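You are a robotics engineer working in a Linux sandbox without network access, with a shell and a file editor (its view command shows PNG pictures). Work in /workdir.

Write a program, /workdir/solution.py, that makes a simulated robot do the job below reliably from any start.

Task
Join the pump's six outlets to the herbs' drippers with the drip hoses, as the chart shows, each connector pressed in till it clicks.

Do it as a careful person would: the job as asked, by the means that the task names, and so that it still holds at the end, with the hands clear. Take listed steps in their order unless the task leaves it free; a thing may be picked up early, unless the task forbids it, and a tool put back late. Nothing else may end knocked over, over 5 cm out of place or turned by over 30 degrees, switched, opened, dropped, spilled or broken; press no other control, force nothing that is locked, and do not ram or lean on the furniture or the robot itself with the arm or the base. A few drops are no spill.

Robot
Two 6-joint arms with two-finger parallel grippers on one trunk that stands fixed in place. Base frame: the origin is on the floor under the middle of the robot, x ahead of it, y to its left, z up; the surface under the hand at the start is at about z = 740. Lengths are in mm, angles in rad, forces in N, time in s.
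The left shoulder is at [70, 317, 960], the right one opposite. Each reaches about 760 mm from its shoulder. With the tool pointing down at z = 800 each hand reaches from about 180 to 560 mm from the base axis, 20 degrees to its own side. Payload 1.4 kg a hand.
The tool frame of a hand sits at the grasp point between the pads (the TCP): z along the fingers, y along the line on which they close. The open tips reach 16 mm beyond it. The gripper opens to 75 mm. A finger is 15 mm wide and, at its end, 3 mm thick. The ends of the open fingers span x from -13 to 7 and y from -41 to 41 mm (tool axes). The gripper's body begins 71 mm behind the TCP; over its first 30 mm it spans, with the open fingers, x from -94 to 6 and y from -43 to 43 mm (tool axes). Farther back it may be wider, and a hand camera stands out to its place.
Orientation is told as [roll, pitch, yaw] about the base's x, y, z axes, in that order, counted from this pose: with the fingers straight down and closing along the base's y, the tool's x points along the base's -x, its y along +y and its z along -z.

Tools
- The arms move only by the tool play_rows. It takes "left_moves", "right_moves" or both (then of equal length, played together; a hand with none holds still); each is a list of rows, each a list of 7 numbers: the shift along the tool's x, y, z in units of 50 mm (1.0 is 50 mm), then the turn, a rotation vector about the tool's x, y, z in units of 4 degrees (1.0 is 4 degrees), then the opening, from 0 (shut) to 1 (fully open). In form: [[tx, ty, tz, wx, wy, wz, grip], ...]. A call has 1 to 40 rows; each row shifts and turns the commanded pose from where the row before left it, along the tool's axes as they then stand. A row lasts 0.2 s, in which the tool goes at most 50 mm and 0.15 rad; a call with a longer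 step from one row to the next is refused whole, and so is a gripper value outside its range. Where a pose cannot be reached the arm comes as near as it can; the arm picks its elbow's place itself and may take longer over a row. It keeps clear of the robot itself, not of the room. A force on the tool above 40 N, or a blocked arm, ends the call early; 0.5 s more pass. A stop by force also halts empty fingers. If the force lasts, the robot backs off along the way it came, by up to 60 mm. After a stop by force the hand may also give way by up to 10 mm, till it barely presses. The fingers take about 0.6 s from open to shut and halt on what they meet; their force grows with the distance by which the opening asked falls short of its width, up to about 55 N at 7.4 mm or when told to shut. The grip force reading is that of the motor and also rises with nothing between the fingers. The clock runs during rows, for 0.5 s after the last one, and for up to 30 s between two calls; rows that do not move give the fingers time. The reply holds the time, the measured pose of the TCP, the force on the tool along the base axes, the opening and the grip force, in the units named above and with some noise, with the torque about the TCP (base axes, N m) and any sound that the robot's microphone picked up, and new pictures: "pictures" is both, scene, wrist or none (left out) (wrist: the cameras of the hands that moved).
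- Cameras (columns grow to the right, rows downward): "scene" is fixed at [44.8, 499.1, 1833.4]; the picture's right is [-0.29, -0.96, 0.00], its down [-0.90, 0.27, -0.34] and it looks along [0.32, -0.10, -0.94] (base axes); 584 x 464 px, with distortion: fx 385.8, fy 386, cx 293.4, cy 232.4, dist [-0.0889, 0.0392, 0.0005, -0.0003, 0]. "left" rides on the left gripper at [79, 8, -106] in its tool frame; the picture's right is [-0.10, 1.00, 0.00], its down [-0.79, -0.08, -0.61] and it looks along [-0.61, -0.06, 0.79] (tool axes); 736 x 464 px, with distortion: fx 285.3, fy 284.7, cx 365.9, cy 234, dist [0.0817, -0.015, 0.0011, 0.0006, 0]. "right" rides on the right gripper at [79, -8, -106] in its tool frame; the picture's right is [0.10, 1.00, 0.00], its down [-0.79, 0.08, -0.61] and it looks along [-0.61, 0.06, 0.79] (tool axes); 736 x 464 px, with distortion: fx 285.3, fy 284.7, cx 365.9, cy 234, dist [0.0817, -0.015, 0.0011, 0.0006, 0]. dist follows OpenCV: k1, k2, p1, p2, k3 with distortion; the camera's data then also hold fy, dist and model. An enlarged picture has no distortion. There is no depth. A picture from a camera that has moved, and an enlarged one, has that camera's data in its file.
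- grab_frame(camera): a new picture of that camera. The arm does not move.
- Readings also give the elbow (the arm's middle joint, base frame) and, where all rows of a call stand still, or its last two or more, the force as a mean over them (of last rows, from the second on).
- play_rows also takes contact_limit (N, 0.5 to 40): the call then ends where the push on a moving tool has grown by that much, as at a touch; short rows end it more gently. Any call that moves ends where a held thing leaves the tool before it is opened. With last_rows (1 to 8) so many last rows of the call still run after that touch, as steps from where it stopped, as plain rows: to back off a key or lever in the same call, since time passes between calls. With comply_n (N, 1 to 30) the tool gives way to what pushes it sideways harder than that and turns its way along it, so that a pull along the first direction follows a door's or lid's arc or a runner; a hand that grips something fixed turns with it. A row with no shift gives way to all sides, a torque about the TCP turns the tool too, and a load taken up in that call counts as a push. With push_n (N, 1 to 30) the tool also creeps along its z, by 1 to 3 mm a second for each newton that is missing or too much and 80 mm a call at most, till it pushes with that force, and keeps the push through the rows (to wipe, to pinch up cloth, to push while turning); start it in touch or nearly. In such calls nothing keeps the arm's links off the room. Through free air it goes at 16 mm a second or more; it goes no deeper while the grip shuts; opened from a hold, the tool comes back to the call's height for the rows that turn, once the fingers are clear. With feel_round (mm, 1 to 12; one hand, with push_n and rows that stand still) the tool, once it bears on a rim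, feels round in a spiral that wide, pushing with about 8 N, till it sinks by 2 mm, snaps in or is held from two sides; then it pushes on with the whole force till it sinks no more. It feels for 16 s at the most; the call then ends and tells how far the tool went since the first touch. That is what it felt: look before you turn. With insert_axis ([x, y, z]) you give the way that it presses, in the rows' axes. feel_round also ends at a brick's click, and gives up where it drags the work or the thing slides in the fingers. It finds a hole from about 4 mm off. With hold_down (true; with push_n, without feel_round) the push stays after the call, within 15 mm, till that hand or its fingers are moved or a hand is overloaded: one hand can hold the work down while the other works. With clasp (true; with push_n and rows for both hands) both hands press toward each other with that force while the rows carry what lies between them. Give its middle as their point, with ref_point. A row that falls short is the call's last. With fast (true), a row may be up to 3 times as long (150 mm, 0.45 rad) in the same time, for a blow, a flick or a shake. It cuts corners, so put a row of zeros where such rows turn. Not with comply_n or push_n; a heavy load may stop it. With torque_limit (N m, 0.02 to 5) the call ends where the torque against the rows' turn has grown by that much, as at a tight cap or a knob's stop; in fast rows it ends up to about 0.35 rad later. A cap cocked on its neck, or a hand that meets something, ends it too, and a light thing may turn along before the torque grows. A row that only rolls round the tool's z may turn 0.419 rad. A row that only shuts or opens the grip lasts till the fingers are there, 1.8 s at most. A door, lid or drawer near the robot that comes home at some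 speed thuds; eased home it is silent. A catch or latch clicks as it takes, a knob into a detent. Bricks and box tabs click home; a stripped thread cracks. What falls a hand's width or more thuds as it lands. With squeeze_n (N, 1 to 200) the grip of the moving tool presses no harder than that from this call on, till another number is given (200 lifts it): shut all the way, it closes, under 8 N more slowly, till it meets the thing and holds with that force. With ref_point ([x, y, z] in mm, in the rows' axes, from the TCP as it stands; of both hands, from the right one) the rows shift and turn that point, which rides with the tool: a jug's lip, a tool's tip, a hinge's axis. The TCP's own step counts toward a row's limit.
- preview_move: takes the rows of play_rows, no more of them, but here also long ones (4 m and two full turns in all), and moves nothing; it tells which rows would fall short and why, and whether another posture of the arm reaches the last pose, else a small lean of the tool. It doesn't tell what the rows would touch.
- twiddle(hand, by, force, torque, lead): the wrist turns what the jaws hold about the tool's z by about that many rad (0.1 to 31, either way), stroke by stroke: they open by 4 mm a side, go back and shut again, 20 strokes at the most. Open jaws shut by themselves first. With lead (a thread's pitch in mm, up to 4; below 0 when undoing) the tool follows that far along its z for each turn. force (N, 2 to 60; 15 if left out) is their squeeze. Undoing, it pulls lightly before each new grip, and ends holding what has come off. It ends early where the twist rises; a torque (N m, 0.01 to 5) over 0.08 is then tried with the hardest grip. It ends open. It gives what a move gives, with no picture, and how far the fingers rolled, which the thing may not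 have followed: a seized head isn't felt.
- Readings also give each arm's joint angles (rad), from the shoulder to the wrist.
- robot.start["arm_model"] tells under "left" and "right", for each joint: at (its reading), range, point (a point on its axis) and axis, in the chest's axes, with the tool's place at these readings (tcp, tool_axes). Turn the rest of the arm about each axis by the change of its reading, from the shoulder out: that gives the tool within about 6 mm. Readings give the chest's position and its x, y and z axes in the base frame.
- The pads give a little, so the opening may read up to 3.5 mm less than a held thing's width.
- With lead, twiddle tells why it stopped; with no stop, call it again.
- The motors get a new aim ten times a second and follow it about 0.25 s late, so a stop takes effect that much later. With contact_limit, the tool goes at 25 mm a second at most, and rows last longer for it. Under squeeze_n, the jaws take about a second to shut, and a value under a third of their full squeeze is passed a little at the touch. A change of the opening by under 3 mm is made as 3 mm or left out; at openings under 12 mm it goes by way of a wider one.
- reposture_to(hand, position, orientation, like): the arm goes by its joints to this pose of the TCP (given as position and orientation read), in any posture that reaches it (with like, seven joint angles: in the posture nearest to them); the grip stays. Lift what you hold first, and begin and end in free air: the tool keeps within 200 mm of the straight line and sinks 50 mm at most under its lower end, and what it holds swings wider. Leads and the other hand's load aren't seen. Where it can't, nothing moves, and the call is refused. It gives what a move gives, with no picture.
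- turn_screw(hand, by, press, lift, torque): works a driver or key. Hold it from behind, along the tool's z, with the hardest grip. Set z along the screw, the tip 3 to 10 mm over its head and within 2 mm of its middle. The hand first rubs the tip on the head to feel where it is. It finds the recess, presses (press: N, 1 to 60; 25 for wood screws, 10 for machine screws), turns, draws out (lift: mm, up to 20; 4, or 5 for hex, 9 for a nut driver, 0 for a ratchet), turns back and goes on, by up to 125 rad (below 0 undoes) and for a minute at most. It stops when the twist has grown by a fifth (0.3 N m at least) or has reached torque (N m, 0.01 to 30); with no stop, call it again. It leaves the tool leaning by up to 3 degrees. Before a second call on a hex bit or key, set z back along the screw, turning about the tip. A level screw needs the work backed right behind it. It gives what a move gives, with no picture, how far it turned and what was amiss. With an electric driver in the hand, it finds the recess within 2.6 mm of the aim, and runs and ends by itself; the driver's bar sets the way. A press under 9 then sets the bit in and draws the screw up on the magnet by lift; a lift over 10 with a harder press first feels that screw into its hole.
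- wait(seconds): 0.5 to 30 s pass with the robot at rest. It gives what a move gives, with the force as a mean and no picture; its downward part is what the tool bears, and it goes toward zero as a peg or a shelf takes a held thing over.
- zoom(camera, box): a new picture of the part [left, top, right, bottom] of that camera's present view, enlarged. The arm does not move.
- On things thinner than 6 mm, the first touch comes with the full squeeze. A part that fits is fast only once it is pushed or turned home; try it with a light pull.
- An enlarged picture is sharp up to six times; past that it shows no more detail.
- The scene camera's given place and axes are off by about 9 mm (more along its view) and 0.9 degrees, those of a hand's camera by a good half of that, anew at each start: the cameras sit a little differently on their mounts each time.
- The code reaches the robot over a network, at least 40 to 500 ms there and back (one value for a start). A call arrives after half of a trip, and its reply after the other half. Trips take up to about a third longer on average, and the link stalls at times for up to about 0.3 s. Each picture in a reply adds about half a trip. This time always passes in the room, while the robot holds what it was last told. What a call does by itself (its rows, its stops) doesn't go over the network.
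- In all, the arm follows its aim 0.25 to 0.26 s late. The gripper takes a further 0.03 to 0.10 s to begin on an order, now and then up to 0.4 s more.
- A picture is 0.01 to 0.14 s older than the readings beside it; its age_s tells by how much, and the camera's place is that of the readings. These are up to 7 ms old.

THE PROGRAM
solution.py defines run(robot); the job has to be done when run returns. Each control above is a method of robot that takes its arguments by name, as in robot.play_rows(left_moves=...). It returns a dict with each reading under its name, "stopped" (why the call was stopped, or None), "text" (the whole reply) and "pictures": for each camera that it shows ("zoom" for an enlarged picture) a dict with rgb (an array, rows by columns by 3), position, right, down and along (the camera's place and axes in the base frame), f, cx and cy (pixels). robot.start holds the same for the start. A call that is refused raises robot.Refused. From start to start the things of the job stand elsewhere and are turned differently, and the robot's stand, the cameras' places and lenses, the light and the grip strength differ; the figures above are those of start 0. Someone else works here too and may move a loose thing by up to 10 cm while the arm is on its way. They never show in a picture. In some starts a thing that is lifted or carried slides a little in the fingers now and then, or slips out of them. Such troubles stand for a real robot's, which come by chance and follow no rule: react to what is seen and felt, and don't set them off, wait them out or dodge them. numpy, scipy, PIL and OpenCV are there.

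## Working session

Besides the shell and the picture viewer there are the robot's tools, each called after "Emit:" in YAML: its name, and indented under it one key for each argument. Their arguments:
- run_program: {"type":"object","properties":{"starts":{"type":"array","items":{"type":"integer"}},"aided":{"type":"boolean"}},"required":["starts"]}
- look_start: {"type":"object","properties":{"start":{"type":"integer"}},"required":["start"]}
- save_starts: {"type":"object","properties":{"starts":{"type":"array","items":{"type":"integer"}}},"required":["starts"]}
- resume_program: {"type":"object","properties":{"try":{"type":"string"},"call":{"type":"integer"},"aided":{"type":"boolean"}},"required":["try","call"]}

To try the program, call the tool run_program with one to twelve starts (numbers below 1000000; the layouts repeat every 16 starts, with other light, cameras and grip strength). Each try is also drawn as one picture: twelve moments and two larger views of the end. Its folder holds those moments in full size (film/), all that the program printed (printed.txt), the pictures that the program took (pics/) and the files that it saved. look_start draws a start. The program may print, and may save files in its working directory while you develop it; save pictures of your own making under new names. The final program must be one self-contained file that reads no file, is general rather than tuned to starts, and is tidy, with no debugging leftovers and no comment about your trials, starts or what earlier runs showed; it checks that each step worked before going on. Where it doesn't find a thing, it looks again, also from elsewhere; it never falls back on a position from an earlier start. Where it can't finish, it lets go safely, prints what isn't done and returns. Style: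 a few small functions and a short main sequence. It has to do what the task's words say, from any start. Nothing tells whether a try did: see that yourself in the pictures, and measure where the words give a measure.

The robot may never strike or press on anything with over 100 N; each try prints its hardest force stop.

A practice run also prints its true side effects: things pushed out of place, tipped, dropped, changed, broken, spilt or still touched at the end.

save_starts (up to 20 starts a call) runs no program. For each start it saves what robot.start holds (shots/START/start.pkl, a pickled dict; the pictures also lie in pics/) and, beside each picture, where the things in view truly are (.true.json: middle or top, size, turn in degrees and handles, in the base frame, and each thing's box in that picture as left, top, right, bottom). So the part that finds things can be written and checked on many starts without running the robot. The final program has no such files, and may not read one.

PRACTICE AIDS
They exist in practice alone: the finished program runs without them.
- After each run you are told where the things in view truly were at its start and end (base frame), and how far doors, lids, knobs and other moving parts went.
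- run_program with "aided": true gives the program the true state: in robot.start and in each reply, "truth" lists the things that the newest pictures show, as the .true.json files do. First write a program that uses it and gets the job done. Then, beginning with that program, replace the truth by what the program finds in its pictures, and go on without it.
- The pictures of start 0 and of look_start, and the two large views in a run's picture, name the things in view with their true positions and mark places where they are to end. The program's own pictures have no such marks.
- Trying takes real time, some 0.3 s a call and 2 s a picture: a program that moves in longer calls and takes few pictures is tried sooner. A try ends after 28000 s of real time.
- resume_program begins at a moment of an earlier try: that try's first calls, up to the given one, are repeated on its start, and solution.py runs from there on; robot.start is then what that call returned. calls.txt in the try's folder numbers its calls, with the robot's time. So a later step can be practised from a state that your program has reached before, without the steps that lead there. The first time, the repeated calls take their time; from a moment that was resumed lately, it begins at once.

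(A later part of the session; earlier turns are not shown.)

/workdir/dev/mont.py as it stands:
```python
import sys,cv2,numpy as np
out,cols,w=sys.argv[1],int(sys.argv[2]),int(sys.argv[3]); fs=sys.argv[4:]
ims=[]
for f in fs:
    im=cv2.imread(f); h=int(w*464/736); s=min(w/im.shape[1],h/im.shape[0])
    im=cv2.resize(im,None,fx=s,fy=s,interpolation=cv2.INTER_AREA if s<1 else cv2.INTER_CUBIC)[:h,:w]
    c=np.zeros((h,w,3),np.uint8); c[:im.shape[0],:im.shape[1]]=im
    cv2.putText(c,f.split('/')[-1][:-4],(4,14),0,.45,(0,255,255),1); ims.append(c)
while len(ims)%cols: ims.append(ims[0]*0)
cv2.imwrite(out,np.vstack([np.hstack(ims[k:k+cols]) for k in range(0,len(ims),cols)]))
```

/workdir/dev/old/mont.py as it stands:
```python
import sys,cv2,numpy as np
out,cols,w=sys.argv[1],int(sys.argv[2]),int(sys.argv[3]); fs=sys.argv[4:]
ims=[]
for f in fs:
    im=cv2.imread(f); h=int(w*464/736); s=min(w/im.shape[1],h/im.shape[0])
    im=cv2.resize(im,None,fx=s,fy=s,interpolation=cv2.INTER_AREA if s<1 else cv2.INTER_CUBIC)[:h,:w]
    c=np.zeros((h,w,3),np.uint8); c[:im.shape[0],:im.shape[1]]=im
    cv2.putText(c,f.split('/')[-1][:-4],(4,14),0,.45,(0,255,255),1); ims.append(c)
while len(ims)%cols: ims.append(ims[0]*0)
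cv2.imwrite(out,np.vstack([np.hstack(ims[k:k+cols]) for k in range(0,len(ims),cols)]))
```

```bash
cd /workdir; cat dev/arm.py; cat dev/dbg.py
```

```text
from functools import cached_property
from itertools import product

import cv2
import numpy as np
from scipy.ndimage import gaussian_filter1d
from scipy.optimize import least_squares, linear_sum_assignment
from scipy.spatial.transform import Rotation as Rot

UP = np.array([0.0, 0.0, 1.0])
DOWN = np.diag([-1.0, 1.0, -1.0])
CAMERA = np.array([88.0, 0, -118])
TABLE = 740.0
GIRTH = {'pin': (2.4, 5.5), 'rear': (10, 15), 'waist': (1, 17)}
def rv(v): return Rot.from_rotvec(v).as_matrix()
def rlog(R): return Rot.from_matrix(R).as_rotvec()
def unit(v): return np.asarray(v, float) / np.linalg.norm(v)
def above(P, height): return np.r_[P[:2], TABLE + height]
def chance(size): return np.random.uniform(0, size)
def ori(yaw, tilt=0, lean=0):
    """yaw 0: camera toward the robot; tilt>0: camera on top"""
    return Rot.from_euler('ZXY', [yaw, lean, tilt], degrees=True).as_matrix() @ DOWN

class Kin:
    def __init__(s, m, chest):
        P = np.array(m['point']) + chest; A = np.array(m['axis']); q = np.array(m['at'])
        R = np.array(m['tool_axes']).T
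        s.sign = np.sign(A[0, 2]); s.base = np.r_[P[0, :2], P[1, 2]]
        s.r0 = np.linalg.norm(P[1] - s.base)
        W = P[6] + A[6] * (A[6] @ (P[5] - P[6]))
        s.L = [np.linalg.norm(v) for v in (P[3] - P[1], P[4] - P[3], W - P[4])]
        s.crank = q[1] + q[3] - np.arccos((P[4, 2] - P[3, 2]) / s.L[1])
        s.w = R.T @ (W - np.array(m['tcp']) - chest)
        s.lo, s.hi = np.delete(np.array(m['range']), 2, 0).T
    def fk(s, q):
        a = np.array([q[1], q[1] + q[2] - s.crank, q[1] + q[2] + q[3]]); az = s.sign * q[0]
        r = s.r0 + np.sin(a) @ s.L
        R = rv(UP * az) @ Rot.from_euler('YXZ', [a[2], s.sign * (q[4] - np.pi / 2), s.sign * q[5]]).as_matrix()
        return s.base + [r * np.cos(az), r * np.sin(az), np.cos(a) @ s.L] - R @ s.w, R
    def ik(s, p, R):
        W = p + R @ s.w - s.base; az = np.arctan2(W[1], W[0])
        th, ph, ps = Rot.from_matrix(rv(-UP * az) @ R).as_euler('YXZ'); th %= 2 * np.pi
        r, z = np.hypot(*W[:2]) - s.r0 - s.L[2] * np.sin(th), W[2] - s.L[2] * np.cos(th)
        c = (r * r + z * z - s.L[0] ** 2 - s.L[1] ** 2) / (2 * s.L[0] * s.L[1])
        e = np.arccos(np.clip(c, -1, 1))
        q1 = np.arctan2(r, z) - np.arctan2(s.L[1] * np.sin(e), s.L[0] + s.L[1] * np.cos(e))
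        return np.array([s.sign * az, q1, e + s.crank, th - q1 - e - s.crank, np.pi / 2 + s.sign * ph, s.sign * ps])
    def margin(s, p, R):
        q = s.ik(np.asarray(p, float), R)
        return min((q - s.lo).min(), (s.hi - q).min(), q[2] - s.crank - 0.3)


class Trouble(Exception):
    """A step did not work."""


class Arm(Kin):
    def __init__(s, robot, name):
        super().__init__(robot.start['arm_model'][name], np.array(robot.start['chest position']))
        s.robot, s.name = robot, name
        s.read(robot.start); s.p, s.R = s.pm, s.Rm; s.g = s.width
        s.lens = View(robot.start['pictures'].get(name) or robot.grab_frame(camera=name)['pictures'][name])
        s.lens.pos, s.lens.R = s.Rm.T @ (s.lens.pos - s.pm), s.Rm.T @ s.lens.R
        s.offset, s.tint, s.held, s.part, s.heard = np.zeros(3), 1.0, None, None, ''

    def read(s, r):
        s.pm = np.array(r[s.name + '_position']); s.Rm = Rot.from_euler('xyz', r[s.name + '_orientation']).as_matrix() @ DOWN
        s.width = r[s.name + '_grip_width']; s.force = np.array(r[s.name + '_force'])

    def row(s, p, R):
        row = np.r_[s.R.T @ (p - s.p) / 50, np.degrees(rlog(s.R.T @ R)) / 4, np.clip(s.g / 75, 0, 1)]
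        s.p, s.R = p, R
        return row.tolist()

    def within_reach(s, p, R):
        """This pose, with the hand turned as far as it takes to reach it."""
        for _ in range(40):
            q = s.ik(p, R)
            if s.margin(p, R) > 0.01:
                break
            q[3:] = np.clip(q, s.lo + 0.04, s.hi - 0.04)[3:]
            q[3] -= 0.03 * (q[2] < s.crank + 0.32)
            R = s.fk(q)[1]
        return p, R

    def route(s, *stops, step=35):
        """Go through the poses in straight lines, or by the joints where a line is out of reach."""
        poses = [(s.p, s.R)]
        for stop in stops:
            stop = s.within_reach(*stop)
            leg = straight(poses[-1], stop, row_count(poses[-1], stop, step))
            if min(s.margin(*pose) for pose in leg) < 0.01 < s.margin(*stop):
                a, b = s.ik(*poses[-1]), s.ik(*stop)
                leg = [s.fk(q) for q in np.linspace(a, b, int(np.abs(b - a).sum() / 0.07) + 2)]
            poses += leg
        return play({s: poses[1:]})

    def line(s, p, R=None, step=35):
        return s.route((p, s.R if R is None else R), step=step)

    def camera_room(s, p, R):
        """How far the hand camera stays from the robot's own platform and shoulder."""
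        c = p + R @ CAMERA
        return min(max(c[0] - 180, c[2] - 890, abs(c[1]) - 450), np.hypot(*(c - s.base)[:2]) - 85)

    def settle(s, p, R=None, step=35, within=0.8):
        s.line(p, R, step)
        for gain in (0, 0.5, 0.5):
            if np.linalg.norm(s.pm - p) < within:
                break
            play({s: [(s.p + gain * (p - s.pm) + 0.15 * k * UP, s.R) for k in (1, 2, 3, 2, 1, 0)]})

    def rise(s, height, step=35):
        s.line(np.r_[s.p[:2], max(s.p[2], TABLE + height)], step=step)

    def clasp(s, face, axis, part):
        """Shut the fingers on this part of a connector."""
        held = s.to_tool(face, axis); LOG('clasp', part, held)
        s.grip(0)
        if not GIRTH[part][0] < s.width < GIRTH[part][1]:
            raise Trouble(f'the {s.name} hand missed the {part} of a connector')
        s.held, s.part = held, part

    def grip(s, g):
        s.g = g
        if g:
            s.held = None
        return play({s: [(s.p, s.R)] * 2})

    def look(s):
        return View(s.robot.grab_frame(camera=s.name)['pictures'][s.name], s.Rm @ s.offset, s.tint)

    def zoom(s, P, radius):
        X = s.Rm.T @ (P - s.pm) - s.offset
        size = np.array(s.lens.rgb.shape[1::-1])
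        half = size * np.clip(radius * s.lens.f[1] / ((X - s.lens.pos) @ s.lens.R[:, 2]) / size[1], 1 / 12, 0.45)
        mid = np.clip(s.lens.project(X), half, size - half)
        r = s.robot.zoom(camera=s.name, box=[int(x) for x in np.r_[mid - half, mid + half]])
        if s.name + '_position' in r: s.read(r)
        return View(r['pictures']['zoom'], s.Rm @ s.offset, s.tint)

    def to_tool(s, face, axis): return s.Rm.T @ (face - s.pm), s.Rm.T @ axis
    def to_base(s, face, axis): return s.pm + s.Rm @ face, s.Rm @ axis


def row_count(a, b, step):
    return int(max(np.linalg.norm(b[0] - a[0]) / step, np.linalg.norm(rlog(a[1].T @ b[1])) / 0.12) - 1e-6) + 1


def straight(a, b, n):
    turn = rlog(a[1].T @ b[1])
    return [(a[0] + (b[0] - a[0]) * k / n, a[1] @ rv(turn * k / n)) for k in range(1, n + 1)]


def together(goals):
    goals = {hand: hand.within_reach(*goal) for hand, goal in goals.items()}
    n = max(row_count((hand.p, hand.R), goal, 30) for hand, goal in goals.items())
    play({hand: straight((hand.p, hand.R), goal, n) for hand, goal in goals.items()})


def play(plans):
    """Take each hand through its poses; raises Trouble if that is cut short or something is lost on the way."""
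    first = next(iter(plans))
    for k in range(0, len(plans[first]), 40):
        reply = first.robot.play_rows(**{hand.name + '_moves': [hand.row(*pose) for pose in poses[k:k + 40]] for hand, poses in plans.items()})
        trouble = reply['stopped']
        for hand in plans:
            hand.read(reply)
            hand.heard += str(reply.get('heard') or '')
            if reply['stopped'] or f'{hand.name} hand out of reach' in reply['text']:
                if np.linalg.norm(hand.pm - hand.p) > 15:
                    trouble = trouble or f'the {hand.name} hand fell short'
                hand.p, hand.R = hand.pm, hand.Rm
            if hand.held and hand.width < GIRTH[hand.part][0]:
                hand.held, trouble = None, f'a connector slipped from the {hand.name} hand'
        if trouble:
            raise Trouble(trouble)
    return reply


# ---- development hooks
import time as _time
np.set_printoptions(precision=2, suppress=True, linewidth=200)
SCENE = []
_N = [0, None, None]
_LOG = open('log.txt', 'w')
def LOG(*a): print(f'[{_N[0]}]', *a, file=_LOG, flush=True)
def DRAW(v, face, axis, o=None):
    if _N[1] is not v: _N[1], _N[2] = v, np.uint8(v.rgb).copy()
    im = _N[2]; u = unit(np.cross(axis, face - v.pos)); w = np.cross(axis, u); A = np.linspace(0, 2 * np.pi, 30)
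    for part in SHAPE:
        for a, r in part[[0, -1]]: cv2.polylines(im, [np.int32(v.project(face + a * axis + r * (np.outer(np.cos(A), u) + np.outer(np.sin(A), w))) * 16)], True, (0, 255, 0), 1, cv2.LINE_AA, 4)
        for sg in (1, -1): cv2.polylines(im, [np.int32(v.project([face + a * axis + sg * r * u for a, r in part]) * 16)], False, (0, 255, 0), 1, cv2.LINE_AA, 4)
    if o is not None:
        for p, d in zip(v.project(v.pos + o[0]), o[1]): cv2.circle(im, tuple(map(int, p.round())), 1, (0, 128, 255) if d else (255, 255, 255), -1)
    cv2.imwrite(f'd{_N[0]:04d}.jpg', im[:, :, ::-1])
def RING(v, P, up, r=3.3, col=(0, 255, 255)):
    if _N[1] is not v: _N[1], _N[2] = v, np.uint8(v.rgb).copy()
    u = unit(np.cross(up, P - v.pos)); w = np.cross(up, u); A = np.linspace(0, 2 * np.pi, 30)
    cv2.polylines(_N[2], [np.int32(v.project(P + r * (np.outer(np.cos(A), u) + np.outer(np.sin(A), w))) * 16)], True, col, 1, cv2.LINE_AA, 4)
    cv2.imwrite(f'd{_N[0]:04d}.jpg', _N[2][:, :, ::-1])
def szoom(robot, P, half=60):
    if not SCENE: SCENE.append(robot.start['pictures'].get('scene') or robot.grab_frame(camera='scene')['pictures']['scene'])
    c = View(SCENE[0]); u, v = c.project(P); h = half * c.f[0] / np.linalg.norm(P - c.pos)
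    try: return robot.zoom(camera='scene', box=[int(max(0, u - h * 1.25)), int(max(0, v - h)), int(min(584, u + h * 1.25)), int(min(464, v + h))])
    except robot.Refused as e: print('szoom', e)
def SCN(robot): szoom(robot, np.array([370, 180, 850]), 260)
def WHERE():
    import traceback, sys
    return '>'.join(f.name for f in traceback.extract_tb(sys.exc_info()[2])[1:])
def STATE(left, right, planter):
    import pickle
    pickle.dump(dict(left=(left.offset, left.tint), right=(right.offset, right.tint), planter=planter.__dict__), open('state.pkl', 'wb'))
class Spy:
    def __init__(s, robot): s._r = robot; s.start = robot.start; s.Refused = robot.Refused; s.arms = {}
    def __getattr__(s, name):
        def call(**kw):
            r = getattr(s._r, name)(**kw); _N[0] += 1
            if name == 'play_rows':
                for n in ('left', 'right'):
                    if n + '_moves' in kw and n in s.arms:
                        a = s.arms[n]; a.read(r)
                        extra = [l for l in r['text'].split('\n') if not l.startswith(('left_', 'right_', 'chest', 'time', 'left joints', 'right joints', 'head pan', 'stops so far')) and l != r['stopped']]
                        LOG(n[0].upper(), 't', r['time'], len(kw[n + '_moves']), 'cmd', a.p.round(1), 'err', (a.pm - a.p).round(1), np.degrees(rlog(a.Rm @ a.R.T)).round(1), 'F', a.force, 'w', a.width, (r['stopped'] or '')[:150], extra or '')
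            elif r.get('truth'):
                tt = [(t['centre'], t.get('tilt', 0)) for t in r['truth'] if t['centre'][2] > 755 and 'connector' in t['name']]
                if tt: LOG('   truth', tt)
            return r
        return call
_init = Arm.__init__
def _init2(s, robot, name): _init(s, robot, name); robot.arms[name] = s
Arm.__init__ = _init2
_run = run
def run(robot):
    np.random.seed(1)
    try: _run(Spy(robot))
    except Exception:
        import traceback; LOG(traceback.format_exc()); print(traceback.format_exc().split("\n")[-2][-100:])
```

```bash
cd /workdir; cat dev/vis.py dev/con.py dev/tray.py
```

```text
class View:
    """A picture with its camera's place."""

    def __init__(s, pic, shift=0.0, tint=1.0):
        s.tint = tint
        s.rgb = np.ascontiguousarray(pic['rgb'], dtype=np.float32)
        s.pos = np.array(pic['position'], float) + shift
        s.R = Rot.from_matrix(np.array([pic['right'], pic['down'], pic['along']]).T).as_matrix()
        s.f = np.array([pic['f'], pic.get('fy', pic['f'])])
        s.c = np.array([pic['cx'], pic['cy']])
        s.dist = np.array(pic.get('dist', np.zeros(5)), float)

    @cached_property
    def orange(s):
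        return orangeness(s.rgb, s.tint)

    def scale(s, P):
        """Pixels per mm at P."""
        return s.f[0] / max((P - s.pos) @ s.R[:, 2], 30)

    def project(s, P):
        X = (np.asarray(P, float) - s.pos) @ s.R
        xy = np.clip(X[..., :2] / np.maximum(X[..., 2:], 1e-3), -50, 50)
        x, y = xy[..., 0], xy[..., 1]
        k1, k2, p1, p2 = s.dist[:4]
        rr = np.minimum(x * x + y * y, 3.0)
        k = 1 + k1 * rr + k2 * rr * rr + 2 * (p1 * y + p2 * x)
        return np.stack([x * k + p2 * rr, y * k + p1 * rr], -1) * s.f + s.c

    def rays(s, uv):
        xy = ((np.asarray(uv, float) - s.c) / s.f).reshape(-1, 1, 2)
        xy = cv2.undistortPoints(xy, np.eye(3), s.dist).reshape(-1, 2)
        d = np.c_[xy, np.ones(len(xy))] @ s.R.T
        return d / np.linalg.norm(d, axis=1, keepdims=True)

    def sample(s, P, image=None, outside=0.0):
        uv = s.project(P).astype(np.float32)
        return cv2.remap(s.rgb if image is None else image, uv[..., 0], uv[..., 1], cv2.INTER_LINEAR, borderValue=(outside,) * 3)


def blur(image, sigma):
    return cv2.GaussianBlur(np.float32(image), (0, 0), sigma)


def plane(origin, u, v, us, vs):
    """Grid of points: rows go along u, columns along v."""
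    return np.asarray(origin, float) + np.multiply.outer(us, u)[:, None] + np.multiply.outer(vs, v)[None]


# Rings (place along the axis, radius) of the connector's convex parts; 0 is the body's front face.
SHAPE = [np.array(part) for part in ([(-24, 6.3), (-23.3, 7), (-0.7, 7), (0, 6.3)],
                                     [(0, 2.5), (8.8, 2.5), (11, 1.7)],
                                     [(-32, 2.8), (-24, 4.0)])]
ANGLES = np.linspace(0, np.pi, 25)


def orangeness(rgb, tint):
    """About 1 on a connector, 0.3 on the table and 0.6 in its shadows."""
    r, g, b = cv2.split(blur(rgb, 0.8))
    strength = (r - g) / (tint * np.interp(r, [0, 40, 80, 150, 200, 235, 255], [11, 18, 35, 52, 53, 44, 34]))
    hue = (r - g) / (np.abs(r - b) + 6)
    return np.float32((np.clip(strength / 3.2, 0, 0.55) + np.clip(1.5 * hue - 0.45, 0, 0.55)) * np.clip(9.2 - 10 * hue, 0, 1))


def silhouette(view, face, axis):
    u = unit(np.cross(axis, face - view.pos))
    turn = np.linspace(0, 2 * np.pi, 41)
    ring = np.outer(np.cos(turn), u) + np.outer(np.sin(turn), np.cross(axis, u))
    mask = np.zeros(view.rgb.shape[:2], np.uint8)
    for part in SHAPE:
        uv = view.project(np.vstack([face + s * axis + r * ring for s, r in part]))
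        cv2.fillConvexPoly(mask, cv2.convexHull(np.int32(uv * 16)), 1, shift=4)
    return mask


def edges(view, mask, reach):
    """Rays through the orange edges within reach pixels of the mask's outline, which of them border on something dark,
    and how many places were searched."""
    contours = cv2.findContours(mask, cv2.RETR_EXTERNAL, cv2.CHAIN_APPROX_NONE)[0]
    if not contours:
        return np.zeros((0, 3)), np.zeros(0, bool), 1
    uv = max(contours, key=len)[:, 0].astype(float)
    normal = gaussian_filter1d(uv, 1.5, 0, order=1, mode='wrap')[:, ::-1] * [-1, 1]
    normal /= np.linalg.norm(normal, axis=1, keepdims=True) + 1e-9
    w = int(np.clip(len(uv) / 40, 4, 9))
    uv, normal = uv[::len(uv) // 160 + 1], normal[::len(uv) // 160 + 1]
    t = np.arange(-int(2 * reach) - w, int(2 * reach) + w + 1) / 2
    x, y = np.float32(uv[:, None] + t[:, None] * normal[:, None]).transpose(2, 0, 1)
    level, colour = (cv2.remap(image, x, y, cv2.INTER_LINEAR, borderMode=cv2.BORDER_REPLICATE) for image in (view.orange, view.rgb))
    inner, outer = level[:, :-2 * w], level[:, 2 * w:]
    drop = (np.clip(inner, 0.45, 1.1) - np.clip(outer, 0.45, 1.1)) * (1 - 0.3 * (t[w:-w] / reach) ** 2)
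    k, best = np.arange(len(uv)), drop.argmax(1)
    colour = colour[k[:, None], best[:, None] + np.arange(2 * w + 1)]
    inside, outside = colour[:, :2].mean(1), colour[:, -2:].mean(1)
    share = np.einsum('ijk,ik->ij', colour - outside[:, None], inside - outside) / (((inside - outside) ** 2).sum(1, keepdims=True) + 1)
    uv = uv + normal * (t[best] - 0.25 + np.clip(share, 0, 1).sum(1) / 2)[:, None]
    seen = drop[k, best] > 0.13
    return view.rays(uv)[seen], (outside[:, 0] < 0.45 * inside[:, 0])[seen], len(uv)


def clearance(eye, rays, face, axis):
    """By how much each ray passes outside the connector."""
    cos = rays @ axis
    along = axis - cos[:, None] * rays
    sin = np.linalg.norm(along, axis=1) + 1e-9
    along /= sin[:, None]
    u, v = along @ (eye - face), np.abs(np.cross(rays, along) @ (eye - face))
    reach = np.outer(u, np.cos(ANGLES)) + np.outer(v, np.sin(ANGLES))
    length, girth = np.outer(sin, np.cos(ANGLES)), np.hypot(np.outer(cos, np.cos(ANGLES)), np.sin(ANGLES))
    return np.min([(reach - np.max([s * length + r * girth for s, r in part], 0)).max(1) for part in SHAPE], 0)


def align(view, face, axis, reach):
    """Places within reach mm across the line of sight where the connector matches an orange patch, the best first."""
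    mid = face - 11 * axis
    scale = view.scale(mid)
    k = min(1.0, 1.5 / scale)
    level, mask = (cv2.resize(np.float32(a), None, fx=k, fy=k, interpolation=cv2.INTER_AREA) for a in (np.clip(view.orange - 0.55, 0, 0.35), silhouette(view, face, axis)))
    n = int(reach * scale * k) + 1
    score = cv2.matchTemplate(np.pad(level, n), mask - 0.8 * blur(mask, 4 * scale * k), cv2.TM_CCORR)
    score *= 1 - 0.35 * (np.hypot(*np.mgrid[-n:n + 1, -n:n + 1]) / n)
    peaks = sorted(np.argwhere(score == cv2.dilate(score, np.ones((9, 9)))), key=lambda ij: -score[tuple(ij)])[:4]
    uv = view.project(mid) + (np.array(peaks)[:, ::-1] - n) / k
    return face - mid + view.pos + np.linalg.norm(mid - view.pos) * view.rays(uv)


def fit_connector(view, face, axis, prior, gripped=False):
    """Refine a connector's pose on its outline; also gives the share of the outline that is borne out."""
    scale = view.scale(face)
    noise = max(0.15, 0.5 / scale)
    for reach in (3, 2, 1, 0.5):
        rays, dark, count = edges(view, silhouette(view, face, axis), max(2.0, reach * scale))
        if gripped:
            along = np.cross(rays, np.cross(axis, rays))
            free = np.abs(along @ (view.pos - face) / (along @ axis) + 12.5) > 13.5
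            rays, dark, count = rays[free], dark[free], count / 2
        if len(rays) < 10:
            return face, axis, 0.0
        u = unit(np.cross(axis, face - view.pos))
        moves = np.block([[np.eye(3), np.zeros((3, 3))], [0.5 * u, 0.05 * u], [0.5 * np.cross(axis, u), 0.05 * np.cross(axis, u)]])
        def misfit(x): return np.r_[clearance(view.pos, rays, x[:3], unit(x[3:])), prior(x[:3], unit(x[3:]))]
        x, sigma = np.r_[face, axis], max(noise, reach / 3)
        for _ in range(5):
            r = misfit(x)
            d = r[:len(rays)]
            weight = np.ones(len(r))
            weight[:len(rays)] = np.where(dark & (d < -sigma), 0.2, 0.6) / np.hypot(sigma, d)
            J = np.array([misfit(x + 0.02 * move) - r for move in moves]).T / 0.02
            x = x - np.linalg.lstsq(J * weight[:, None], r * weight, rcond=None)[0] @ moves
        face, axis = x[:3], unit(x[3:])
    view.dbg = (rays, dark)
    return face, axis, np.sum(np.exp(-(d / (2.5 * noise)) ** 2)) / count


def find_fingertips(view, p, R, rgb):
    """Where the two fingertips seem to be, in the tool frame."""
    xs, tips = np.arange(-12, 24, 0.1), []
    for side in (-1, 1):
        ys = side * np.arange(14, 46, 0.1)
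        grey = view.sample(plane(p + 16 * R[:, 2], R[:, 0], R[:, 1], xs, ys), blur(rgb[..., 0], 0.8), np.nan)
        low, high = np.nanpercentile(grey, [2, 75])
        dark = cv2.morphologyEx(np.uint8(grey < low + 0.35 * (high - low)), cv2.MORPH_OPEN, np.ones((5, 5)))
        _, label, stats, _ = cv2.connectedComponentsWithStats(dark)
        i, j = np.nonzero(label == 1 + stats[1:, 4].argmax())
        tips.append([xs[i.max()], ys[j[i == i.max() - 15]].mean(), 16, (i == i.max() - 15).sum()/10])
    return np.array(tips)


# Mouths of the six outlets and the six drippers, each from left to right, in the planter's frame (back, left, up).
SOCKETS = np.array([(0, 100 - 40 * k, 0) for k in range(6)] + [(73.5, 165 - 66 * k, 21.5) for k in range(6)])


def find_pump(view):
    """Rough pose of the planter from the row of six dark outlets, and how clear the row is."""
    xs, ys = np.arange(140, 520), np.arange(40, 620)
    grey = blur(np.log(view.sample(plane((0, 0, TABLE + 56), *np.eye(3)[:2], xs, ys)).max(2) + 10), 1.5)
    r = np.hypot(*np.mgrid[-15:16, -15:16])
    spot = cv2.erode(grey, np.uint8(np.abs(r - 14) < 0.6)) - cv2.dilate(grey, np.uint8(r < 5))
    spot = cv2.dilate(np.clip(spot, 0, 0.4) + 0.05 * spot, np.ones((3, 3)))
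    best = 0, None, None
    for yaw in np.radians(np.arange(-30, 31, 1.5)):
        for size in np.arange(0.88, 1.13, 0.03):
            steps = np.int32(np.round(size * SOCKETS[:6] @ rv(yaw * UP).T))
            score = sum(np.roll(spot, -step[:2], (0, 1)) for step in steps) / 6
            i, j = np.unravel_index(score.argmax(), score.shape)
            if score[i, j] > best[0]:
                best = score[i, j], view.pos + ([xs[i], ys[j], TABLE + 56] - view.pos) / size, rv(yaw * UP)
    return best


def top_patch(view, P, R, n, step, hidden=None):
    """The plane through P as seen from above, n steps to each side, and which of it shows."""
    span = np.arange(-n, n + 1) * step
    grid = plane(P, R[:, 0], R[:, 1], span, span)
    hidden = np.zeros(view.rgb.shape[:2]) if hidden is None else hidden
    return np.log(view.sample(grid) + 12), 1 - view.sample(grid, np.float32(hidden), 1)


def correlate(patch, seen, model, disc):
    """Correlation of the model with the patch at each place, over what shows of both."""
    def total(a, b): return cv2.matchTemplate(np.float32(seen * a), np.float32(disc * b), cv2.TM_CCORR).astype(float)
    count, joint, own, other = total(1, 1) + 1e-3, 0, 0, 0
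    for a, b in zip(cv2.split(patch - patch.mean()), cv2.split(model - model.mean())):
        sa, sb = total(a, 1), total(1, b)
        joint, own, other = joint + total(a, b) - sa * sb / count, own + total(a * a, 1) - sa * sa / count, other + total(1, b * b) - sb * sb / count
    return joint / np.sqrt(np.maximum((own + 1e-3 * count) * other, 1e-3)) * np.minimum(1, 1.6 * count / disc.sum())


def summit(score):
    """Place of the map's peak, counted from its middle, and its height."""
    i, j = np.add(np.unravel_index(score[1:-1, 1:-1].argmax(), np.subtract(score.shape, 2)), 1)
    def peak(a): return np.clip((a[0] - a[2]) / min(2 * (a[0] + a[2] - 2 * a[1]), -1e-9), -1, 1) - len(score) // 2
    return np.array([i + peak(score[i - 1:i + 2, j]), j + peak(score[i, j - 1:j + 2]), 0]), score[i, j]


def socket_scores(view, P, R, reach, hidden=None):
    """Map of how well a socket's mouth matches at the places round P, and the map's step."""
    pixel = 1 / view.scale(P)
    step = max(0.12, pixel / 3, reach / 100)
    n = int(6.5 / step)
    patch, seen = top_patch(view, P, R, n + int(reach / step) + 1, step, hidden)
    r = np.hypot(*np.mgrid[-n:n + 1, -n:n + 1]) * step
    models = [blur(np.where(r < 2.9, 0, np.where(r < 3.65, 1, surround)), 0.9 * pixel / step) for surround in (0.15, 0.85)]
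    return np.max([correlate(patch.mean(2), seen, model, r < 6.5) for model in models], 0), step


def find_socket(view, P, R, reach, hidden=None):
    """Middle of the socket's mouth near P, and how well it matches."""
    score, step = socket_scores(view, P, R, reach, hidden)
    place, score = summit(score)
    return P + step * R @ place, score


def best_shift(view, places, R):
    """The shift of the whole planter at which most of its mouths show."""
    shifts = np.mgrid[-15:16, -15:16, -15:16].reshape(3, -1).T
    votes = 0
    for P in places:
        score, step = socket_scores(view, P, R, 30)
        score = np.pad(cv2.dilate(np.clip(score - 0.4, 0, 1) ** 2, np.ones((int(2 / step) | 1,) * 2)), 1)
        sight = R.T @ (P - view.pos)
        seeming = (sight + shifts) * sight[2] / (sight[2] + shifts[:, 2:]) - sight
        i, j, _ = np.clip(np.int32(seeming / step + len(score) / 2), 0, len(score) - 1).T
        votes = votes + score[i, j]
    return R @ shifts[votes.argmax()]


def fit_planter(view, p, R):
    """Refine the planter's pose on the mouths in view; also gives the sockets that agree."""
    def places(x): return p + x[:3] + SOCKETS @ (rv(x[3:] / 200) @ R).T
    x = np.r_[best_shift(view, places(np.zeros(6)), R), 0, 0, 0]
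    for reach in (4, 2):
        marks = [find_socket(view, P, rv(x[3:] / 200) @ R, reach) for P in places(x)]
        seen = np.nonzero([score > 0.55 for _, score in marks])[0]
        rays = np.array([unit(P - view.pos) for P, _ in marks])
        def miss(x): return np.cross(places(x) - view.pos, rays)[seen]
        for scale in (1, 0.3):
            x = least_squares(lambda x: np.r_[miss(x).ravel(), x[:3] / 100, x[3:] / 30], x, loss='cauchy', f_scale=scale).x
    view.dbg = marks, seen, np.linalg.norm(miss(x), axis=1)
    return p + x[:3], rv(x[3:] / 200) @ R, seen[np.linalg.norm(miss(x), axis=1) < 1]


def legend_dots(view, p, R):
    """Colours of the dots beside the numbers 1 to 6 in the chart's legend, and how clearly they show."""
    slope = R @ [np.sin(0.61), 0, np.cos(0.61)]
    chart = view.sample(plane(p + R @ [168, 0, -56], slope, R[:, 1], np.arange(110, -30, -1), np.arange(220, -200, -1)))
    ring = np.float32(np.abs(np.hypot(*np.mgrid[-15:16, -15:16]) - 14) < 1)
    paper = cv2.filter2D(chart.min(2), -1, ring / ring.sum())
    chart = blur(chart, 3)
    dot = np.sqrt(np.abs(blur(np.ptp(chart, axis=2), 3) * paper)) / 255
    best = 0, None
    for turn, size in product(np.radians(np.arange(-9, 10, 1.5)), np.arange(0.88, 1.13, 0.03)):
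        steps = np.int32(np.round(size * np.array([(i, j, 0) for i in (-15.5, 15.5) for j in (-128, 0, 128)]) @ rv(turn * UP)))[:, :2]
        score = np.sort([np.roll(dot, -step, (0, 1)) for step in steps], 0)[1:4].mean(0)[40:-40, 160:-160]
        if score.max() > best[0]:
            best = score.max(), chart[tuple((steps + np.unravel_index(score.argmax(), score.shape) + [40, 160]).T)]
            view.dbg = chart, steps + np.unravel_index(score.argmax(), score.shape) + [40, 160]
    return best


def dripper_colours(view, p, R):
    rim = 6.3 * np.array([toward(a) for a in range(0, 360, 15)])
    return np.median(view.sample(p + (SOCKETS[6:, None] + rim) @ R.T), 1)


def read_chart(view, p, R, drippers):
    """Pairs (outlet, dripper) from the left pot to the right one; None where the chart is not clear."""
    def hue(rgb): return (rgb - rgb.mean(1, keepdims=True)) / (rgb.max(1, keepdims=True) + 10)
    score, dots = legend_dots(view, p, R)
    unlike = np.linalg.norm(hue(drippers)[:, None] - hue(dots), axis=2)
    pots, outlets = linear_sum_assignment(unlike)
    LOG('chart', score, unlike[pots, outlets], outlets)
    return list(zip(outlets, pots + 6)) if score > 0.2 and unlike[pots, outlets].max() < 0.2 else None
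```

```bash
cd /workdir; for s in 1 5 12 0 2 3 10; do echo "== $s"; grep -a "TROUBLE\|JOINED\|NOCLICK\|leant\|pop" runs/031_start$s/log.txt | cut -c1-170; done
```

```text
== 1
[196] JOINED 1 6
[345] JOINED 0 7
[403] TROUBLE the right hand missed the pin of a connector advance>take_second_end>pick_pin>clasp
[526] JOINED 4 8
[693] JOINED 2 9
[883] JOINED 5 10
[1141] TROUBLE a pin did not find its hole advance>plug_second_end>plug_in>find_hole
[1200] JOINED 3 11
== 5
[212] JOINED 1 6
[372] JOINED 0 7
[540] JOINED 4 8
[726] JOINED 2 9
[909] TROUBLE a pin did not find its hole advance>plug_first_end>plug_in>find_hole
[1037] JOINED 5 10
[1275] TROUBLE a pin did not find its hole advance>plug_second_end>plug_in>find_hole
[1360] NOCLICK 3
[1366] JOINED 3 11
== 12
[253] JOINED 1 6
[426] JOINED 0 7
[578] JOINED 4 8
[771] JOINED 2 9
[968] JOINED 5 10
[980] TROUBLE a connector is not where it was advance>fetch>lift_any>pick_waist>reach_down>track
[999] TROUBLE a connector is not where it was advance>fetch>lift_any>pick_waist>reach_down>track
[1018] TROUBLE a connector is not where it was advance>fetch>lift_any>pick_waist>reach_down>track
[1037] TROUBLE a connector is not where it was advance>fetch>lift_any>pick_waist>reach_down>track
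[1279] JOINED 3 11
== 0
[205] JOINED 1 6
[350] JOINED 0 7
[357] TROUBLE a connector does not lie flat advance>fetch>pick_pin
[387] TROUBLE a connector does not lie flat advance>fetch>pick_pin
[457] TROUBLE the second end does not lie free advance>take_second_end
[615] JOINED 4 8
[787] JOINED 2 9
[818] TROUBLE no loose hose is to be seen advance>fetch
[833] TROUBLE no loose hose is to be seen advance>fetch
[848] TROUBLE no loose hose is to be seen advance>fetch
[863] TROUBLE no loose hose is to be seen advance>fetch
[878] TROUBLE no loose hose is to be seen advance>fetch
[893] TROUBLE no loose hose is to be seen advance>fetch
[908] TROUBLE no loose hose is to be seen advance>fetch
[923] TROUBLE no loose hose is to be seen advance>fetch
[938] TROUBLE no loose hose is to be seen advance>fetch
[953] TROUBLE no loose hose is to be seen advance>fetch
[968] TROUBLE no loose hose is to be seen advance>fetch
[983] TROUBLE no loose hose is to be seen advance>fetch
[998] TROUBLE no loose hose is to be seen advance>fetch
[1013] TROUBLE no loose hose is to be seen advance>fetch
== 2
[112] TROUBLE the second end does not lie free advance>take_second_end
[126] TROUBLE the second end does not lie free advance>take_second_end
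[140] TROUBLE the second end does not lie free advance>take_second_end
[146] L t 222.5 21 cmd [ 360.  -119.6  779.1] err [ 0.2 -2.5  3.2] [-0.6 -0.6 -0.1] F [ 0.3 -0.2  0.7] w 12.6  ['the left forearm leant on something, up to 5 N']
[208] TROUBLE a connector is not where it was advance>take_second_end>pick_pin>reach_down>track
[222] L t 347.8 2 cmd [382.5 -20.4 865. ] err [ 0.8 -0.6 -0.1] [-0.3 -0.  -0.2] F [-5.2  1.  -1.1] w 12.6  ['the left forearm leant on something, up to 5 N']
[223] TROUBLE the second end does not lie free advance>take_second_end
[237] TROUBLE the second end does not lie free advance>take_second_end
[243] L t 385.0 21 cmd [ 360.  -119.6  781.3] err [ 1.6 -1.5  5.8] [-0.7 -0.5 -0.2] F [-3.4  1.8  1.4] w 12.6  ['the left forearm leant on something, up to 5 N']
== 3
[204] JOINED 1 6
[381] JOINED 0 7
[428] TROUBLE the second end does not lie free advance>take_second_end
[444] TROUBLE the second end does not lie free advance>take_second_end
[459] TROUBLE the second end does not lie free advance>take_second_end
[465] L t 664.8 21 cmd [ 370.  -160.   780.4] err [ 13.3 -16.7  27. ] [-4.1 -3.6  1.1] F [-10.    7.4  16.5] w 12.7  ['the left forearm leant on something, up to 20 N']
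[466] L t 665.8 2 cmd [ 370.  -160.   780.4] err [ 15.8 -21.5  33.6] [-5.4 -3.3  1.7] F [-4.2  2.7  1.6] w 39.8 stopped in row 1 (left hand): the arm was blocked (forearm
[466] TROUBLE stopped in row 1 (left hand): the arm was blocked (forearm on something outside); the commanded pose is now the measured one recover>lay_down>grip>play
[480] TROUBLE a connector is not where it was advance>fetch>lift_any>pick_waist>reach_down>track
[503] TROUBLE stopped in row 27 (right hand): the force on the tool passed its limit at 51 N (the readings are from after the stop); the commanded pose is now the measure
[509] R t 736.2 17 cmd [ 400. -160.  771.] err [6.3 5.4 6.2] [ 1.3 -1.5 -0. ] F [-5.8 -1.9  4.9] w 12.7  ['the right forearm leant on something, up to 15 N']
[510] R t 737.1 2 cmd [ 400. -160.  771.] err [13.   7.4  6.2] [ 1.9 -2.8 -0.1] F [ 1.6  0.6 -0.2] w 39.8 stopped in row 1 (right hand): the arm was blocked (forearm on s
[510] TROUBLE stopped in row 1 (right hand): the arm was blocked (forearm on something outside); the commanded pose is now the measured one recover>lay_down>grip>play
[523] R t 754.5 2 cmd [ 409.5 -160.1  783.9] err [-1.5  0.1  1.9] [0.2 0.4 0.5] F [ 0.8 -0.1  3.2] w 28.1  ['the right forearm leant on something, up to 4 N']
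[525] R t 756.4 4 cmd [ 403.1 -164.5  764.8] err [20.6  7.9  9.5] [ 1.8 -4.7  0.5] F [-2.7  0.2  7.7] w 28.1  ['the right forearm leant on something, up to 22 N']
[526] R t 758.3 6 cmd [ 403.1 -164.5  764.8] err [22.3  8.7  9.4] [ 2.  -5.5  0.4] F [0.2 0.5 6. ] w 28.1  ['the right forearm leant on something, up to 21 N']
[527] R t 760.2 6 cmd [ 391.9 -168.9  760.1] err [30.4 11.9  9.1] [ 2.5 -7.1  0.3] F [0.3 1.3 5.4] w 28.1  ['the right forearm leant on something, up to 15 N']
[528] R t 762.0 6 cmd [ 382.3 -172.7  757.9] err [30.5 11.1  9.9] [ 2.5 -7.1  0.1] F [0.9 1.1 4.9] w 28.1  ['the right forearm leant on something, up to 15 N']
[529] R t 763.3 2 cmd [ 382.3 -172.7  757.9] err [30.8 11.6 10. ] [ 2.7 -7.1  0.2] F [-0.6  0.4  5. ] w 12.0  ['the right forearm leant on something, up to 14 N']
[530] R t 764.6 3 cmd [ 382.3 -172.7  797.9] err [-5.2 -1.7 -0.4] [-0.4  1.5  0.2] F [ 0.7 -0.1 -0.6] w 12.0  ['the right forearm leant on something, up to 14 N']
[532] TROUBLE stopped in row 18 (right hand): the force on the tool passed its limit at 48 N (the readings are from after the stop); the commanded pose is now the measure
[538] TROUBLE stopped in row 14 (right hand): the force on the tool passed its limit at 63 N (the readings are from after the stop); the commanded pose is now the measure
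[544] TROUBLE stopped in row 14 (right hand): the force on the tool passed its limit at 74 N (the readings are from after the stop); the commanded pose is now the measure
[550] TROUBLE stopped in row 14 (right hand): the force on the tool passed its limit at 59 N (the readings are from after the stop); the commanded pose is now the measure
[556] TROUBLE stopped in row 14 (right hand): the force on the tool passed its limit at 55 N (the readings are from after the stop); the commanded pose is now the measure
[562] TROUBLE stopped in row 16 (right hand): the force on the tool passed its limit at 63 N (the readings are from after the stop); the commanded pose is now the measure
== 10
[131] TROUBLE the second end does not lie free advance>take_second_end
[147] TROUBLE the second end does not lie free advance>take_second_end
[273] JOINED 1 6
[423] JOINED 0 7
[430] TROUBLE a connector does not lie flat advance>fetch>pick_pin
[478] TROUBLE a connector does not lie flat advance>fetch>pick_pin
[666] JOINED 4 8
[765] TROUBLE the second end does not lie free advance>take_second_end
[780] TROUBLE the second end does not lie free advance>take_second_end
[796] TROUBLE the second end does not lie free advance>take_second_end
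[871] TROUBLE the second end does not lie free advance>take_second_end
[975] JOINED 2 9
[1054] TROUBLE the second end does not lie free advance>take_second_end
[1083] TROUBLE the right hand missed the pin of a connector advance>take_second_end>pick_pin>clasp
[1220] JOINED 5 10
[1228] TROUBLE no loose hose is to be seen advance>fetch
[1243] TROUBLE no loose hose is to be seen advance>fetch
[1258] TROUBLE no loose hose is to be seen advance>fetch
[1273] TROUBLE no loose hose is to be seen advance>fetch
[1288] TROUBLE no loose hose is to be seen advance>fetch
[1303] TROUBLE no loose hose is to be seen advance>fetch
[1318] TROUBLE no loose hose is to be seen advance>fetch
[1333] TROUBLE no loose hose is to be seen advance>fetch
[1348] TROUBLE no loose hose is to be seen advance>fetch
[1363] TROUBLE no loose hose is to be seen advance>fetch
[1378] TROUBLE no loose hose is to be seen advance>fetch
[1393] TROUBLE no loose hose is to be seen advance>fetch
[1408] TROUBLE no loose hose is to be seen advance>fetch
[1423] TROUBLE no loose hose is to be seen advance>fetch
[1438] TROUBLE no loose hose is to be seen advance>fetch
```

```bash
cd /workdir; cat dev/cp.py; cat lg.sh; ls runs/031_start2 | grep -v "^d0" | head; ls runs/031_start2/pics | head -20; W=170 ./lg.sh 031_start2 30 260 | grep -v "truth\|fit " | cut -c1-170
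```

```text
import sys,glob,os
# cp.py run cols width call... : montage of the pictures taken at (or next after) these calls; dN = drawn
d,cols,w=sys.argv[1:4]; fs=[]
def table(d):
    R=f'/workdir/runs/{d}'
    calls=[int(l.split()[0]) for l in open(R+'/calls.txt') if l.split()[-1] in('zoom','grab_frame')]
    P=sorted([f for f in glob.glob(R+'/pics/*.png') if not f.split('/')[-1].startswith('000')],key=lambda f:int(f.split('/')[-1].split('_')[0]))
    return dict(zip(calls[-len(P):],P))
os.system('rm -f /workdir/tmp/c_*')
for a in sys.argv[4:]:
    if ':' in a: s,a=a.split(':'); d=d.split('start')[0]+'start'+s
    if a[0]=='d': src=f'/workdir/runs/{d}/d{int(a[1:]):04d}.jpg'; n=a
    else: T=table(d); n=min(k for k in T if k>=int(a)); src=T[n]
    f=f'/workdir/tmp/c_{d.split("start")[1]}_{n}{src[-4:]}'; os.system(f'cp {src} {f}'); fs.append(f)
os.system(f'python3 /workdir/dev/mont.py /workdir/tmp/m.jpg {cols} {w} '+' '.join(fs))
#!/bin/bash
# lg.sh run [from [to]] : log without plain moves
awk -v a=${2:-0} -v b=${3:-99999} '{ if (match($0,/^\[[0-9]+\]/)) n=substr($0,2,RLENGTH-2)+0; if (n>=a && n<=b) print }' /workdir/runs/$1/log.txt | grep -av "^\[[0-9]*\] [LR] t .*w [0-9.]*  *$" | grep -av "^  \|^\[[0-9]*\]    at\|^$" | sed 's/array//g; s/np.float64//g; s/  */ /g; s/ out of reach, approached as far as the arm can//' | cut -c1-${W:-230}
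calls.txt
film
film.png
log.txt
pics
printed.txt
solution.py
state.pkl
000_left.json
000_left.png
000_right.json
000_right.png
000_scene.json
000_scene.png
002_zoom.json
002_zoom.png
004_zoom.json
004_zoom.png
007_zoom.json
007_zoom.png
009_zoom.json
009_zoom.png
011_left.json
011_left.png
014_left.json
014_left.png
016_left.json
016_left.png
[30] survey 7 -20 [ 1.76 -1.54 3.18] [ 2.39 -5.39 -1.16] [ 0 1 2 3 4 5 6 7 8 9 10 11]
[32] survey 8 -20 [ 2.42 -2.75 3.11] [ 1.92 -5.84 -1.08] [ 2 3 4 5 6 7 8 9 10 11]
[34] survey 9 -20 [ 2.03 -2.62 2.44] [ 1.32 -6.12 -1.04] [ 4 5 7 8 9 10 11]
[36] survey 10 -20 [ 1.41 -2.93 1.96] [ 0.65 -6.45 -0.95] [ 5 8 9 10 11]
[38] survey 11 -20 [ 0.51 -3.15 1.1 ] [ 0.03 -6.43 -0.95] [ 9 10 11]
[41] lying (([284.41, -79.87, 747.9 ]), ([-1. , 0.07, -0.03])) 0.0
[41] lying (([286.91, -39.81, 747.73]), ([-1. , 0.06, -0.02])) 0.0
[41] lying (([ 364.34, -146.86, 749.8 ]), ([-0.94, 0.35, -0.03])) 0.0
[41] lying (([ 377.65, -109.16, 751.02]), ([-0.94, 0.35, -0.02])) 0.0
[41] lying (([376.07, 43.11, 751.36]), ([-1. , -0.04, -0.02])) 0.0
[41] lying (([374.94, 82.86, 750.55]), ([-1. , -0.05, -0.03])) 0.0
[48] clasp waist (([13.25, -0.04, 9.62]), ([ 0.99, 0. , -0.14]))
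[57] lying (([284.35, -80.02, 747.81]), ([-1. , 0.07, -0.02])) 0.0
[57] lying (([286.98, -40.04, 747.59]), ([-1. , 0.07, -0.02])) 0.0
[57] lying (([376.09, 42.58, 751.72]), ([-1. , -0.04, -0.03])) 0.0
[57] lying (([375.37, 82.62, 750.43]), ([-1. , -0.05, -0.03])) 0.0
[57] lying (([523.57, -96.84, 758.74]), ([-0.98, -0.17, -0.06])) 0.0
[64] clasp waist (([15.03, -0.45, 13.9 ]), ([ 0.98, -0. , 0.2 ]))
[73] lying (([375.68, 42.97, 752.26]), ([-1. , -0.04, -0.02])) 0.0
[73] lying (([375.16, 83.02, 750.64]), ([-1. , -0.05, -0.02])) 0.0
[73] lying (([ 469.75, -151.18, 754.17]), ([-0.95, -0.32, -0.03])) 0.0
[73] lying (([ 483.86, -196.68, 762.73]), ([-0.97, -0.21, -0.09])) 0.0
[73] lying (([524.45, -96.13, 758.19]), ([-0.98, -0.18, -0.06])) 0.0
[73] best (([375.68, 42.97, 752.26]), ([-1. , -0.04, -0.02]), -32) 0.34542677
[86] clasp pin (([-3.53, -1.36, 16.14]), ([ 0.87, -0.01, -0.49]))
[88] meeting (65, 40, 170) 0.16702521951117094
[99] clasp rear (([ 5.53, 0.42, 23.72]), ([0.31, 0. , 0.95]))
[104] landing (([ 285. , -159.63, 740. ]), 55) 0.07527745331547986 True
[108] seen (([ 469.39, -206.62, 741.94]), ([-0.94, -0.3 , -0.16])) 0.00047393364928909954 0.0
[108] seen (([ 448.37, -160.93, 741.9 ]), ([-0.94, -0.34, 0.03])) 0.0020147750167897917 0.020144641
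[108] seen (([288.85, -74.9 , 738.15]), ([-1. , 0.02, 0.02])) 1.2468396540252829 0.010524128
[110] seen (([ 469.62, -206.36, 741.52]), ([-0.94, -0.3 , -0.17])) 0.001885902876001886 0.0
[110] seen (([ 448.75, -160.51, 741.42]), ([-0.94, -0.34, 0.03])) 0.001349527665317139 0.018260542
[110] seen (([295.03, -72.33, 737.16]), ([-1. , 0.09, 0.02])) 1.237092391304348 0.012513335
[112] seen (([ 469.75, -206.25, 741.33]), ([-0.94, -0.3 , -0.17])) 0.000942951438000943 0.0
[112] seen (([ 450.42, -158.81, 739.42]), ([-0.94, -0.33, 0.02])) 0.004078857919782461 0.00999545
[112] seen (([310.42, -71.91, 735.82]), ([-0.99, 0.17, 0.02])) 0.9944016794961511 0.023002949
[112] TROUBLE the second end does not lie free advance>take_second_end
[118] landing (([ 285. , -159.63, 740. ]), 55) 0.016959629494850935 False
[122] seen (([ 467.26, -206.89, 743.6 ]), ([-0.94, -0.3 , -0.17])) 0.034334763948497854 0.0
[122] seen (([ 450.59, -157.09, 738.53]), ([-0.94, -0.33, 0.02])) 0.015994436717663423 0.011768951
[122] seen (([286.64, -60.94, 736.1 ]), ([-1. , 0.02, 0. ])) 1.122681883024251 0.013990336
[124] seen (([ 468.17, -206.24, 742.64]), ([-0.94, -0.3 , -0.17])) 0.0215414073719483 0.0
[124] seen (([ 451.25, -156.49, 737.8 ]), ([-0.94, -0.33, 0.02])) 0.02298050139275766 0.0103295995
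[124] seen (([287.63, -61.71, 737.68]), ([-1. , -0.06, -0.01])) 1.3283369022127052 0.010531187
[126] seen (([ 468.5 , -206. , 742.28]), ([-0.94, -0.3 , -0.18])) 0.029242569511025888 0.0
[126] seen (([ 451.48, -156.29, 737.54]), ([-0.94, -0.33, 0.02])) 0.025210084033613446 0.014020143
[126] seen (([289.45, -58.43, 736.73]), ([-1. , 0.06, -0.01])) 1.3108206245461147 0.0015530874
[126] TROUBLE the second end does not lie free advance>take_second_end
[132] landing (([ 285. , -159.63, 740. ]), 55) 0.05748201953040816 True
[136] seen (([ 467.58, -207.16, 744.11]), ([-0.94, -0.3 , -0.17])) 0.17251184834123223 0.0
[136] seen (([ 266.63, -115.56, 741.26]), ([-0.98, -0.18, 0. ])) 1.0678685047720042 0.009423632
[136] seen (([ 447.87, -160.41, 742.37]), ([-0.94, -0.34, 0.02])) 0.16338983050847458 0.05869415
[138] seen (([ 468.88, -206.21, 742.62]), ([-0.94, -0.3 , -0.17])) 0.18490205446727187 0.0
[138] seen (([ 273.66, -117.36, 741.5 ]), ([-0.97, -0.22, -0.06])) 1.0352 0.005723676
[138] seen (([ 447.78, -160.61, 742.56]), ([-0.94, -0.34, 0.03])) 0.16181448882870683 0.021173758
[140] seen (([ 468.79, -206.18, 742.7 ]), ([-0.94, -0.3 , -0.17])) 0.18788745827372436 0.0
[140] seen (([ 449.72, -158.63, 740.38]), ([-0.94, -0.34, 0.02])) 0.15257731958762888 0.020161897
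[140] seen (([ 286.67, -109.28, 737.78]), ([-0.99, -0.11, 0.01])) 1.033599088838269 0.0075771837
[140] TROUBLE the second end does not lie free advance>take_second_end
[146] L t 222.5 21 cmd [ 360. -119.6 779.1] err [ 0.2 -2.5 3.2] [-0.6 -0.6 -0.1] F [ 0.3 -0.2 0.7] w 12.6 ['the left forearm leant on something, up to 5 N']
[151] lying (([ 326.86, -158.41, 750.86]), ([-0.97, 0.26, -0.03])) 0.0
[151] lying (([ 380.44, -157.7 , 753.05]), ([ 0.04, -1. , -0.01])) 0.18152453
[151] best (([ 326.86, -158.41, 750.86]), ([-0.97, 0.26, -0.03]), -24) -0.09200763335586828
[157] clasp waist (([13.63, -1.14, 10.16]), ([ 0.99, -0. , -0.14]))
[166] lying (([ 365.14, -127.94, 763.67]), ([-0.92, -0.37, -0.08])) 0.0011969754
[166] lying (([360.63, -88.63, 751.37]), ([-0.35, -0.94, -0. ])) 0.0
[166] lying (([ 486.06, -196.79, 768.76]), ([-0.94, -0.33, -0.06])) 0.01908964
[166] best (([360.63, -88.63, 751.37]), ([-0.35, -0.94, -0. ]), -32) 0.30746183
[177] clasp pin (([-2.39, 0.88, 17.77]), ([ 0.85, 0. , -0.52]))
[179] meeting (60, 50, 170) 0.16
[196] clasp rear (([ 2.83, -0.71, 24.67]), ([ 0.31, -0. , 0.95]))
[201] landing (([ 285. , -159.63, 740. ]), 55) 0.004764836080345149 False
[206] seen (([ 303.98, -148.06, 752.45]), ([-0.65, -0.75, -0.1 ])) 1.0124661246612465 0.0
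[208] TROUBLE a connector is not where it was advance>take_second_end>pick_pin>reach_down>track
[214] landing (([ 285. , -159.63, 740. ]), 55) -0.019418279940536208 False
[219] seen (([ 298.47, -164.2 , 737.55]), ([-0.86, 0.51, -0. ])) 1.4030915576694412 0.01106457
[221] seen (([ 301.59, -160.09, 739.44]), ([-0.99, 0.13, -0.01])) 1.1338983050847458 0.008629047
[221] seen (([ 485.82, -151.66, 741.07]), ([-0.93, -0.31, 0.18])) 1.070628768303187 0.026913906
[221] seen (([ 579.33, -102.2 , 740.18]), ([-0.98, -0.18, -0.03])) 1.4812121212121212 0.008623557
[222] L t 347.8 2 cmd [382.5 -20.4 865. ] err [ 0.8 -0.6 -0.1] [-0.3 -0. -0.2] F [-5.2 1. -1.1] w 12.6 ['the left forearm leant on something, up to 5 N']
[223] seen (([ 309.07, -132.71, 738.12]), ([-1. , -0.06, 0.01])) 1.4391259105098855 0.001977441
[223] seen (([ 484.86, -153.52, 737.71]), ([-0.94, -0.35, 0.02])) 0.849768875192604 0.0016378012
[223] seen (([581.32, -99.93, 738.06]), ([-0.99, -0.14, -0.06])) 1.4435096153846154 0.0014479794
[223] TROUBLE the second end does not lie free advance>take_second_end
[229] landing (([ 285. , -159.63, 740. ]), 55) -0.004322008057211318 True
[233] seen (([ 261.36, -186.56, 740.02]), ([-0.93, 0.36, 0.01])) 1.0056355666875392 0.012077999
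[233] seen (([603.33, -97.11, 739.83]), ([0.98, 0.19, 0. ])) 0.18984280532043532 0.75213355
[235] seen (([ 272.33, -166.71, 739.78]), ([-0.99, 0.12, -0. ])) 1.0170454545454546 0.015781093
[235] seen (([581.84, -99.22, 737.45]), ([-0.99, -0.15, -0.05])) 0.004705882352941176 0.014640594
[237] seen (([ 277.91, -110.88, 737.66]), ([-0.97, 0.25, 0.01])) 1.3039003250270855 0.013484406
[237] seen (([582.11, -98.99, 737.08]), ([-0.99, -0.15, -0.05])) 0.0 0.012034859
[237] seen (([635.94, 33.08, 742.54]), ([-0.57, 0.82, -0. ])) 0.7994389901823282 0.0
[237] TROUBLE the second end does not lie free advance>take_second_end
[243] L t 385.0 21 cmd [ 360. -119.6 781.3] err [ 1.6 -1.5 5.8] [-0.7 -0.5 -0.2] F [-3.4 1.8 1.4] w 12.6 ['the left forearm leant on something, up to 5 N']
[248] lying (([ 314.23, -192.27, 746.41]), ([-0.58, 0.8 , 0.14])) 0.0012071724
[248] lying (([ 361.57, -140.72, 756.66]), ([ 0.34, -0.94, 0.03])) 0.0
[248] best (([ 361.57, -140.72, 756.66]), ([ 0.34, -0.94, 0.03]), -32) 0.31774515
[255] clasp waist (([11.55, -0.72, 4.7 ]), ([ 0.92, 0. , -0.4 ]))
```

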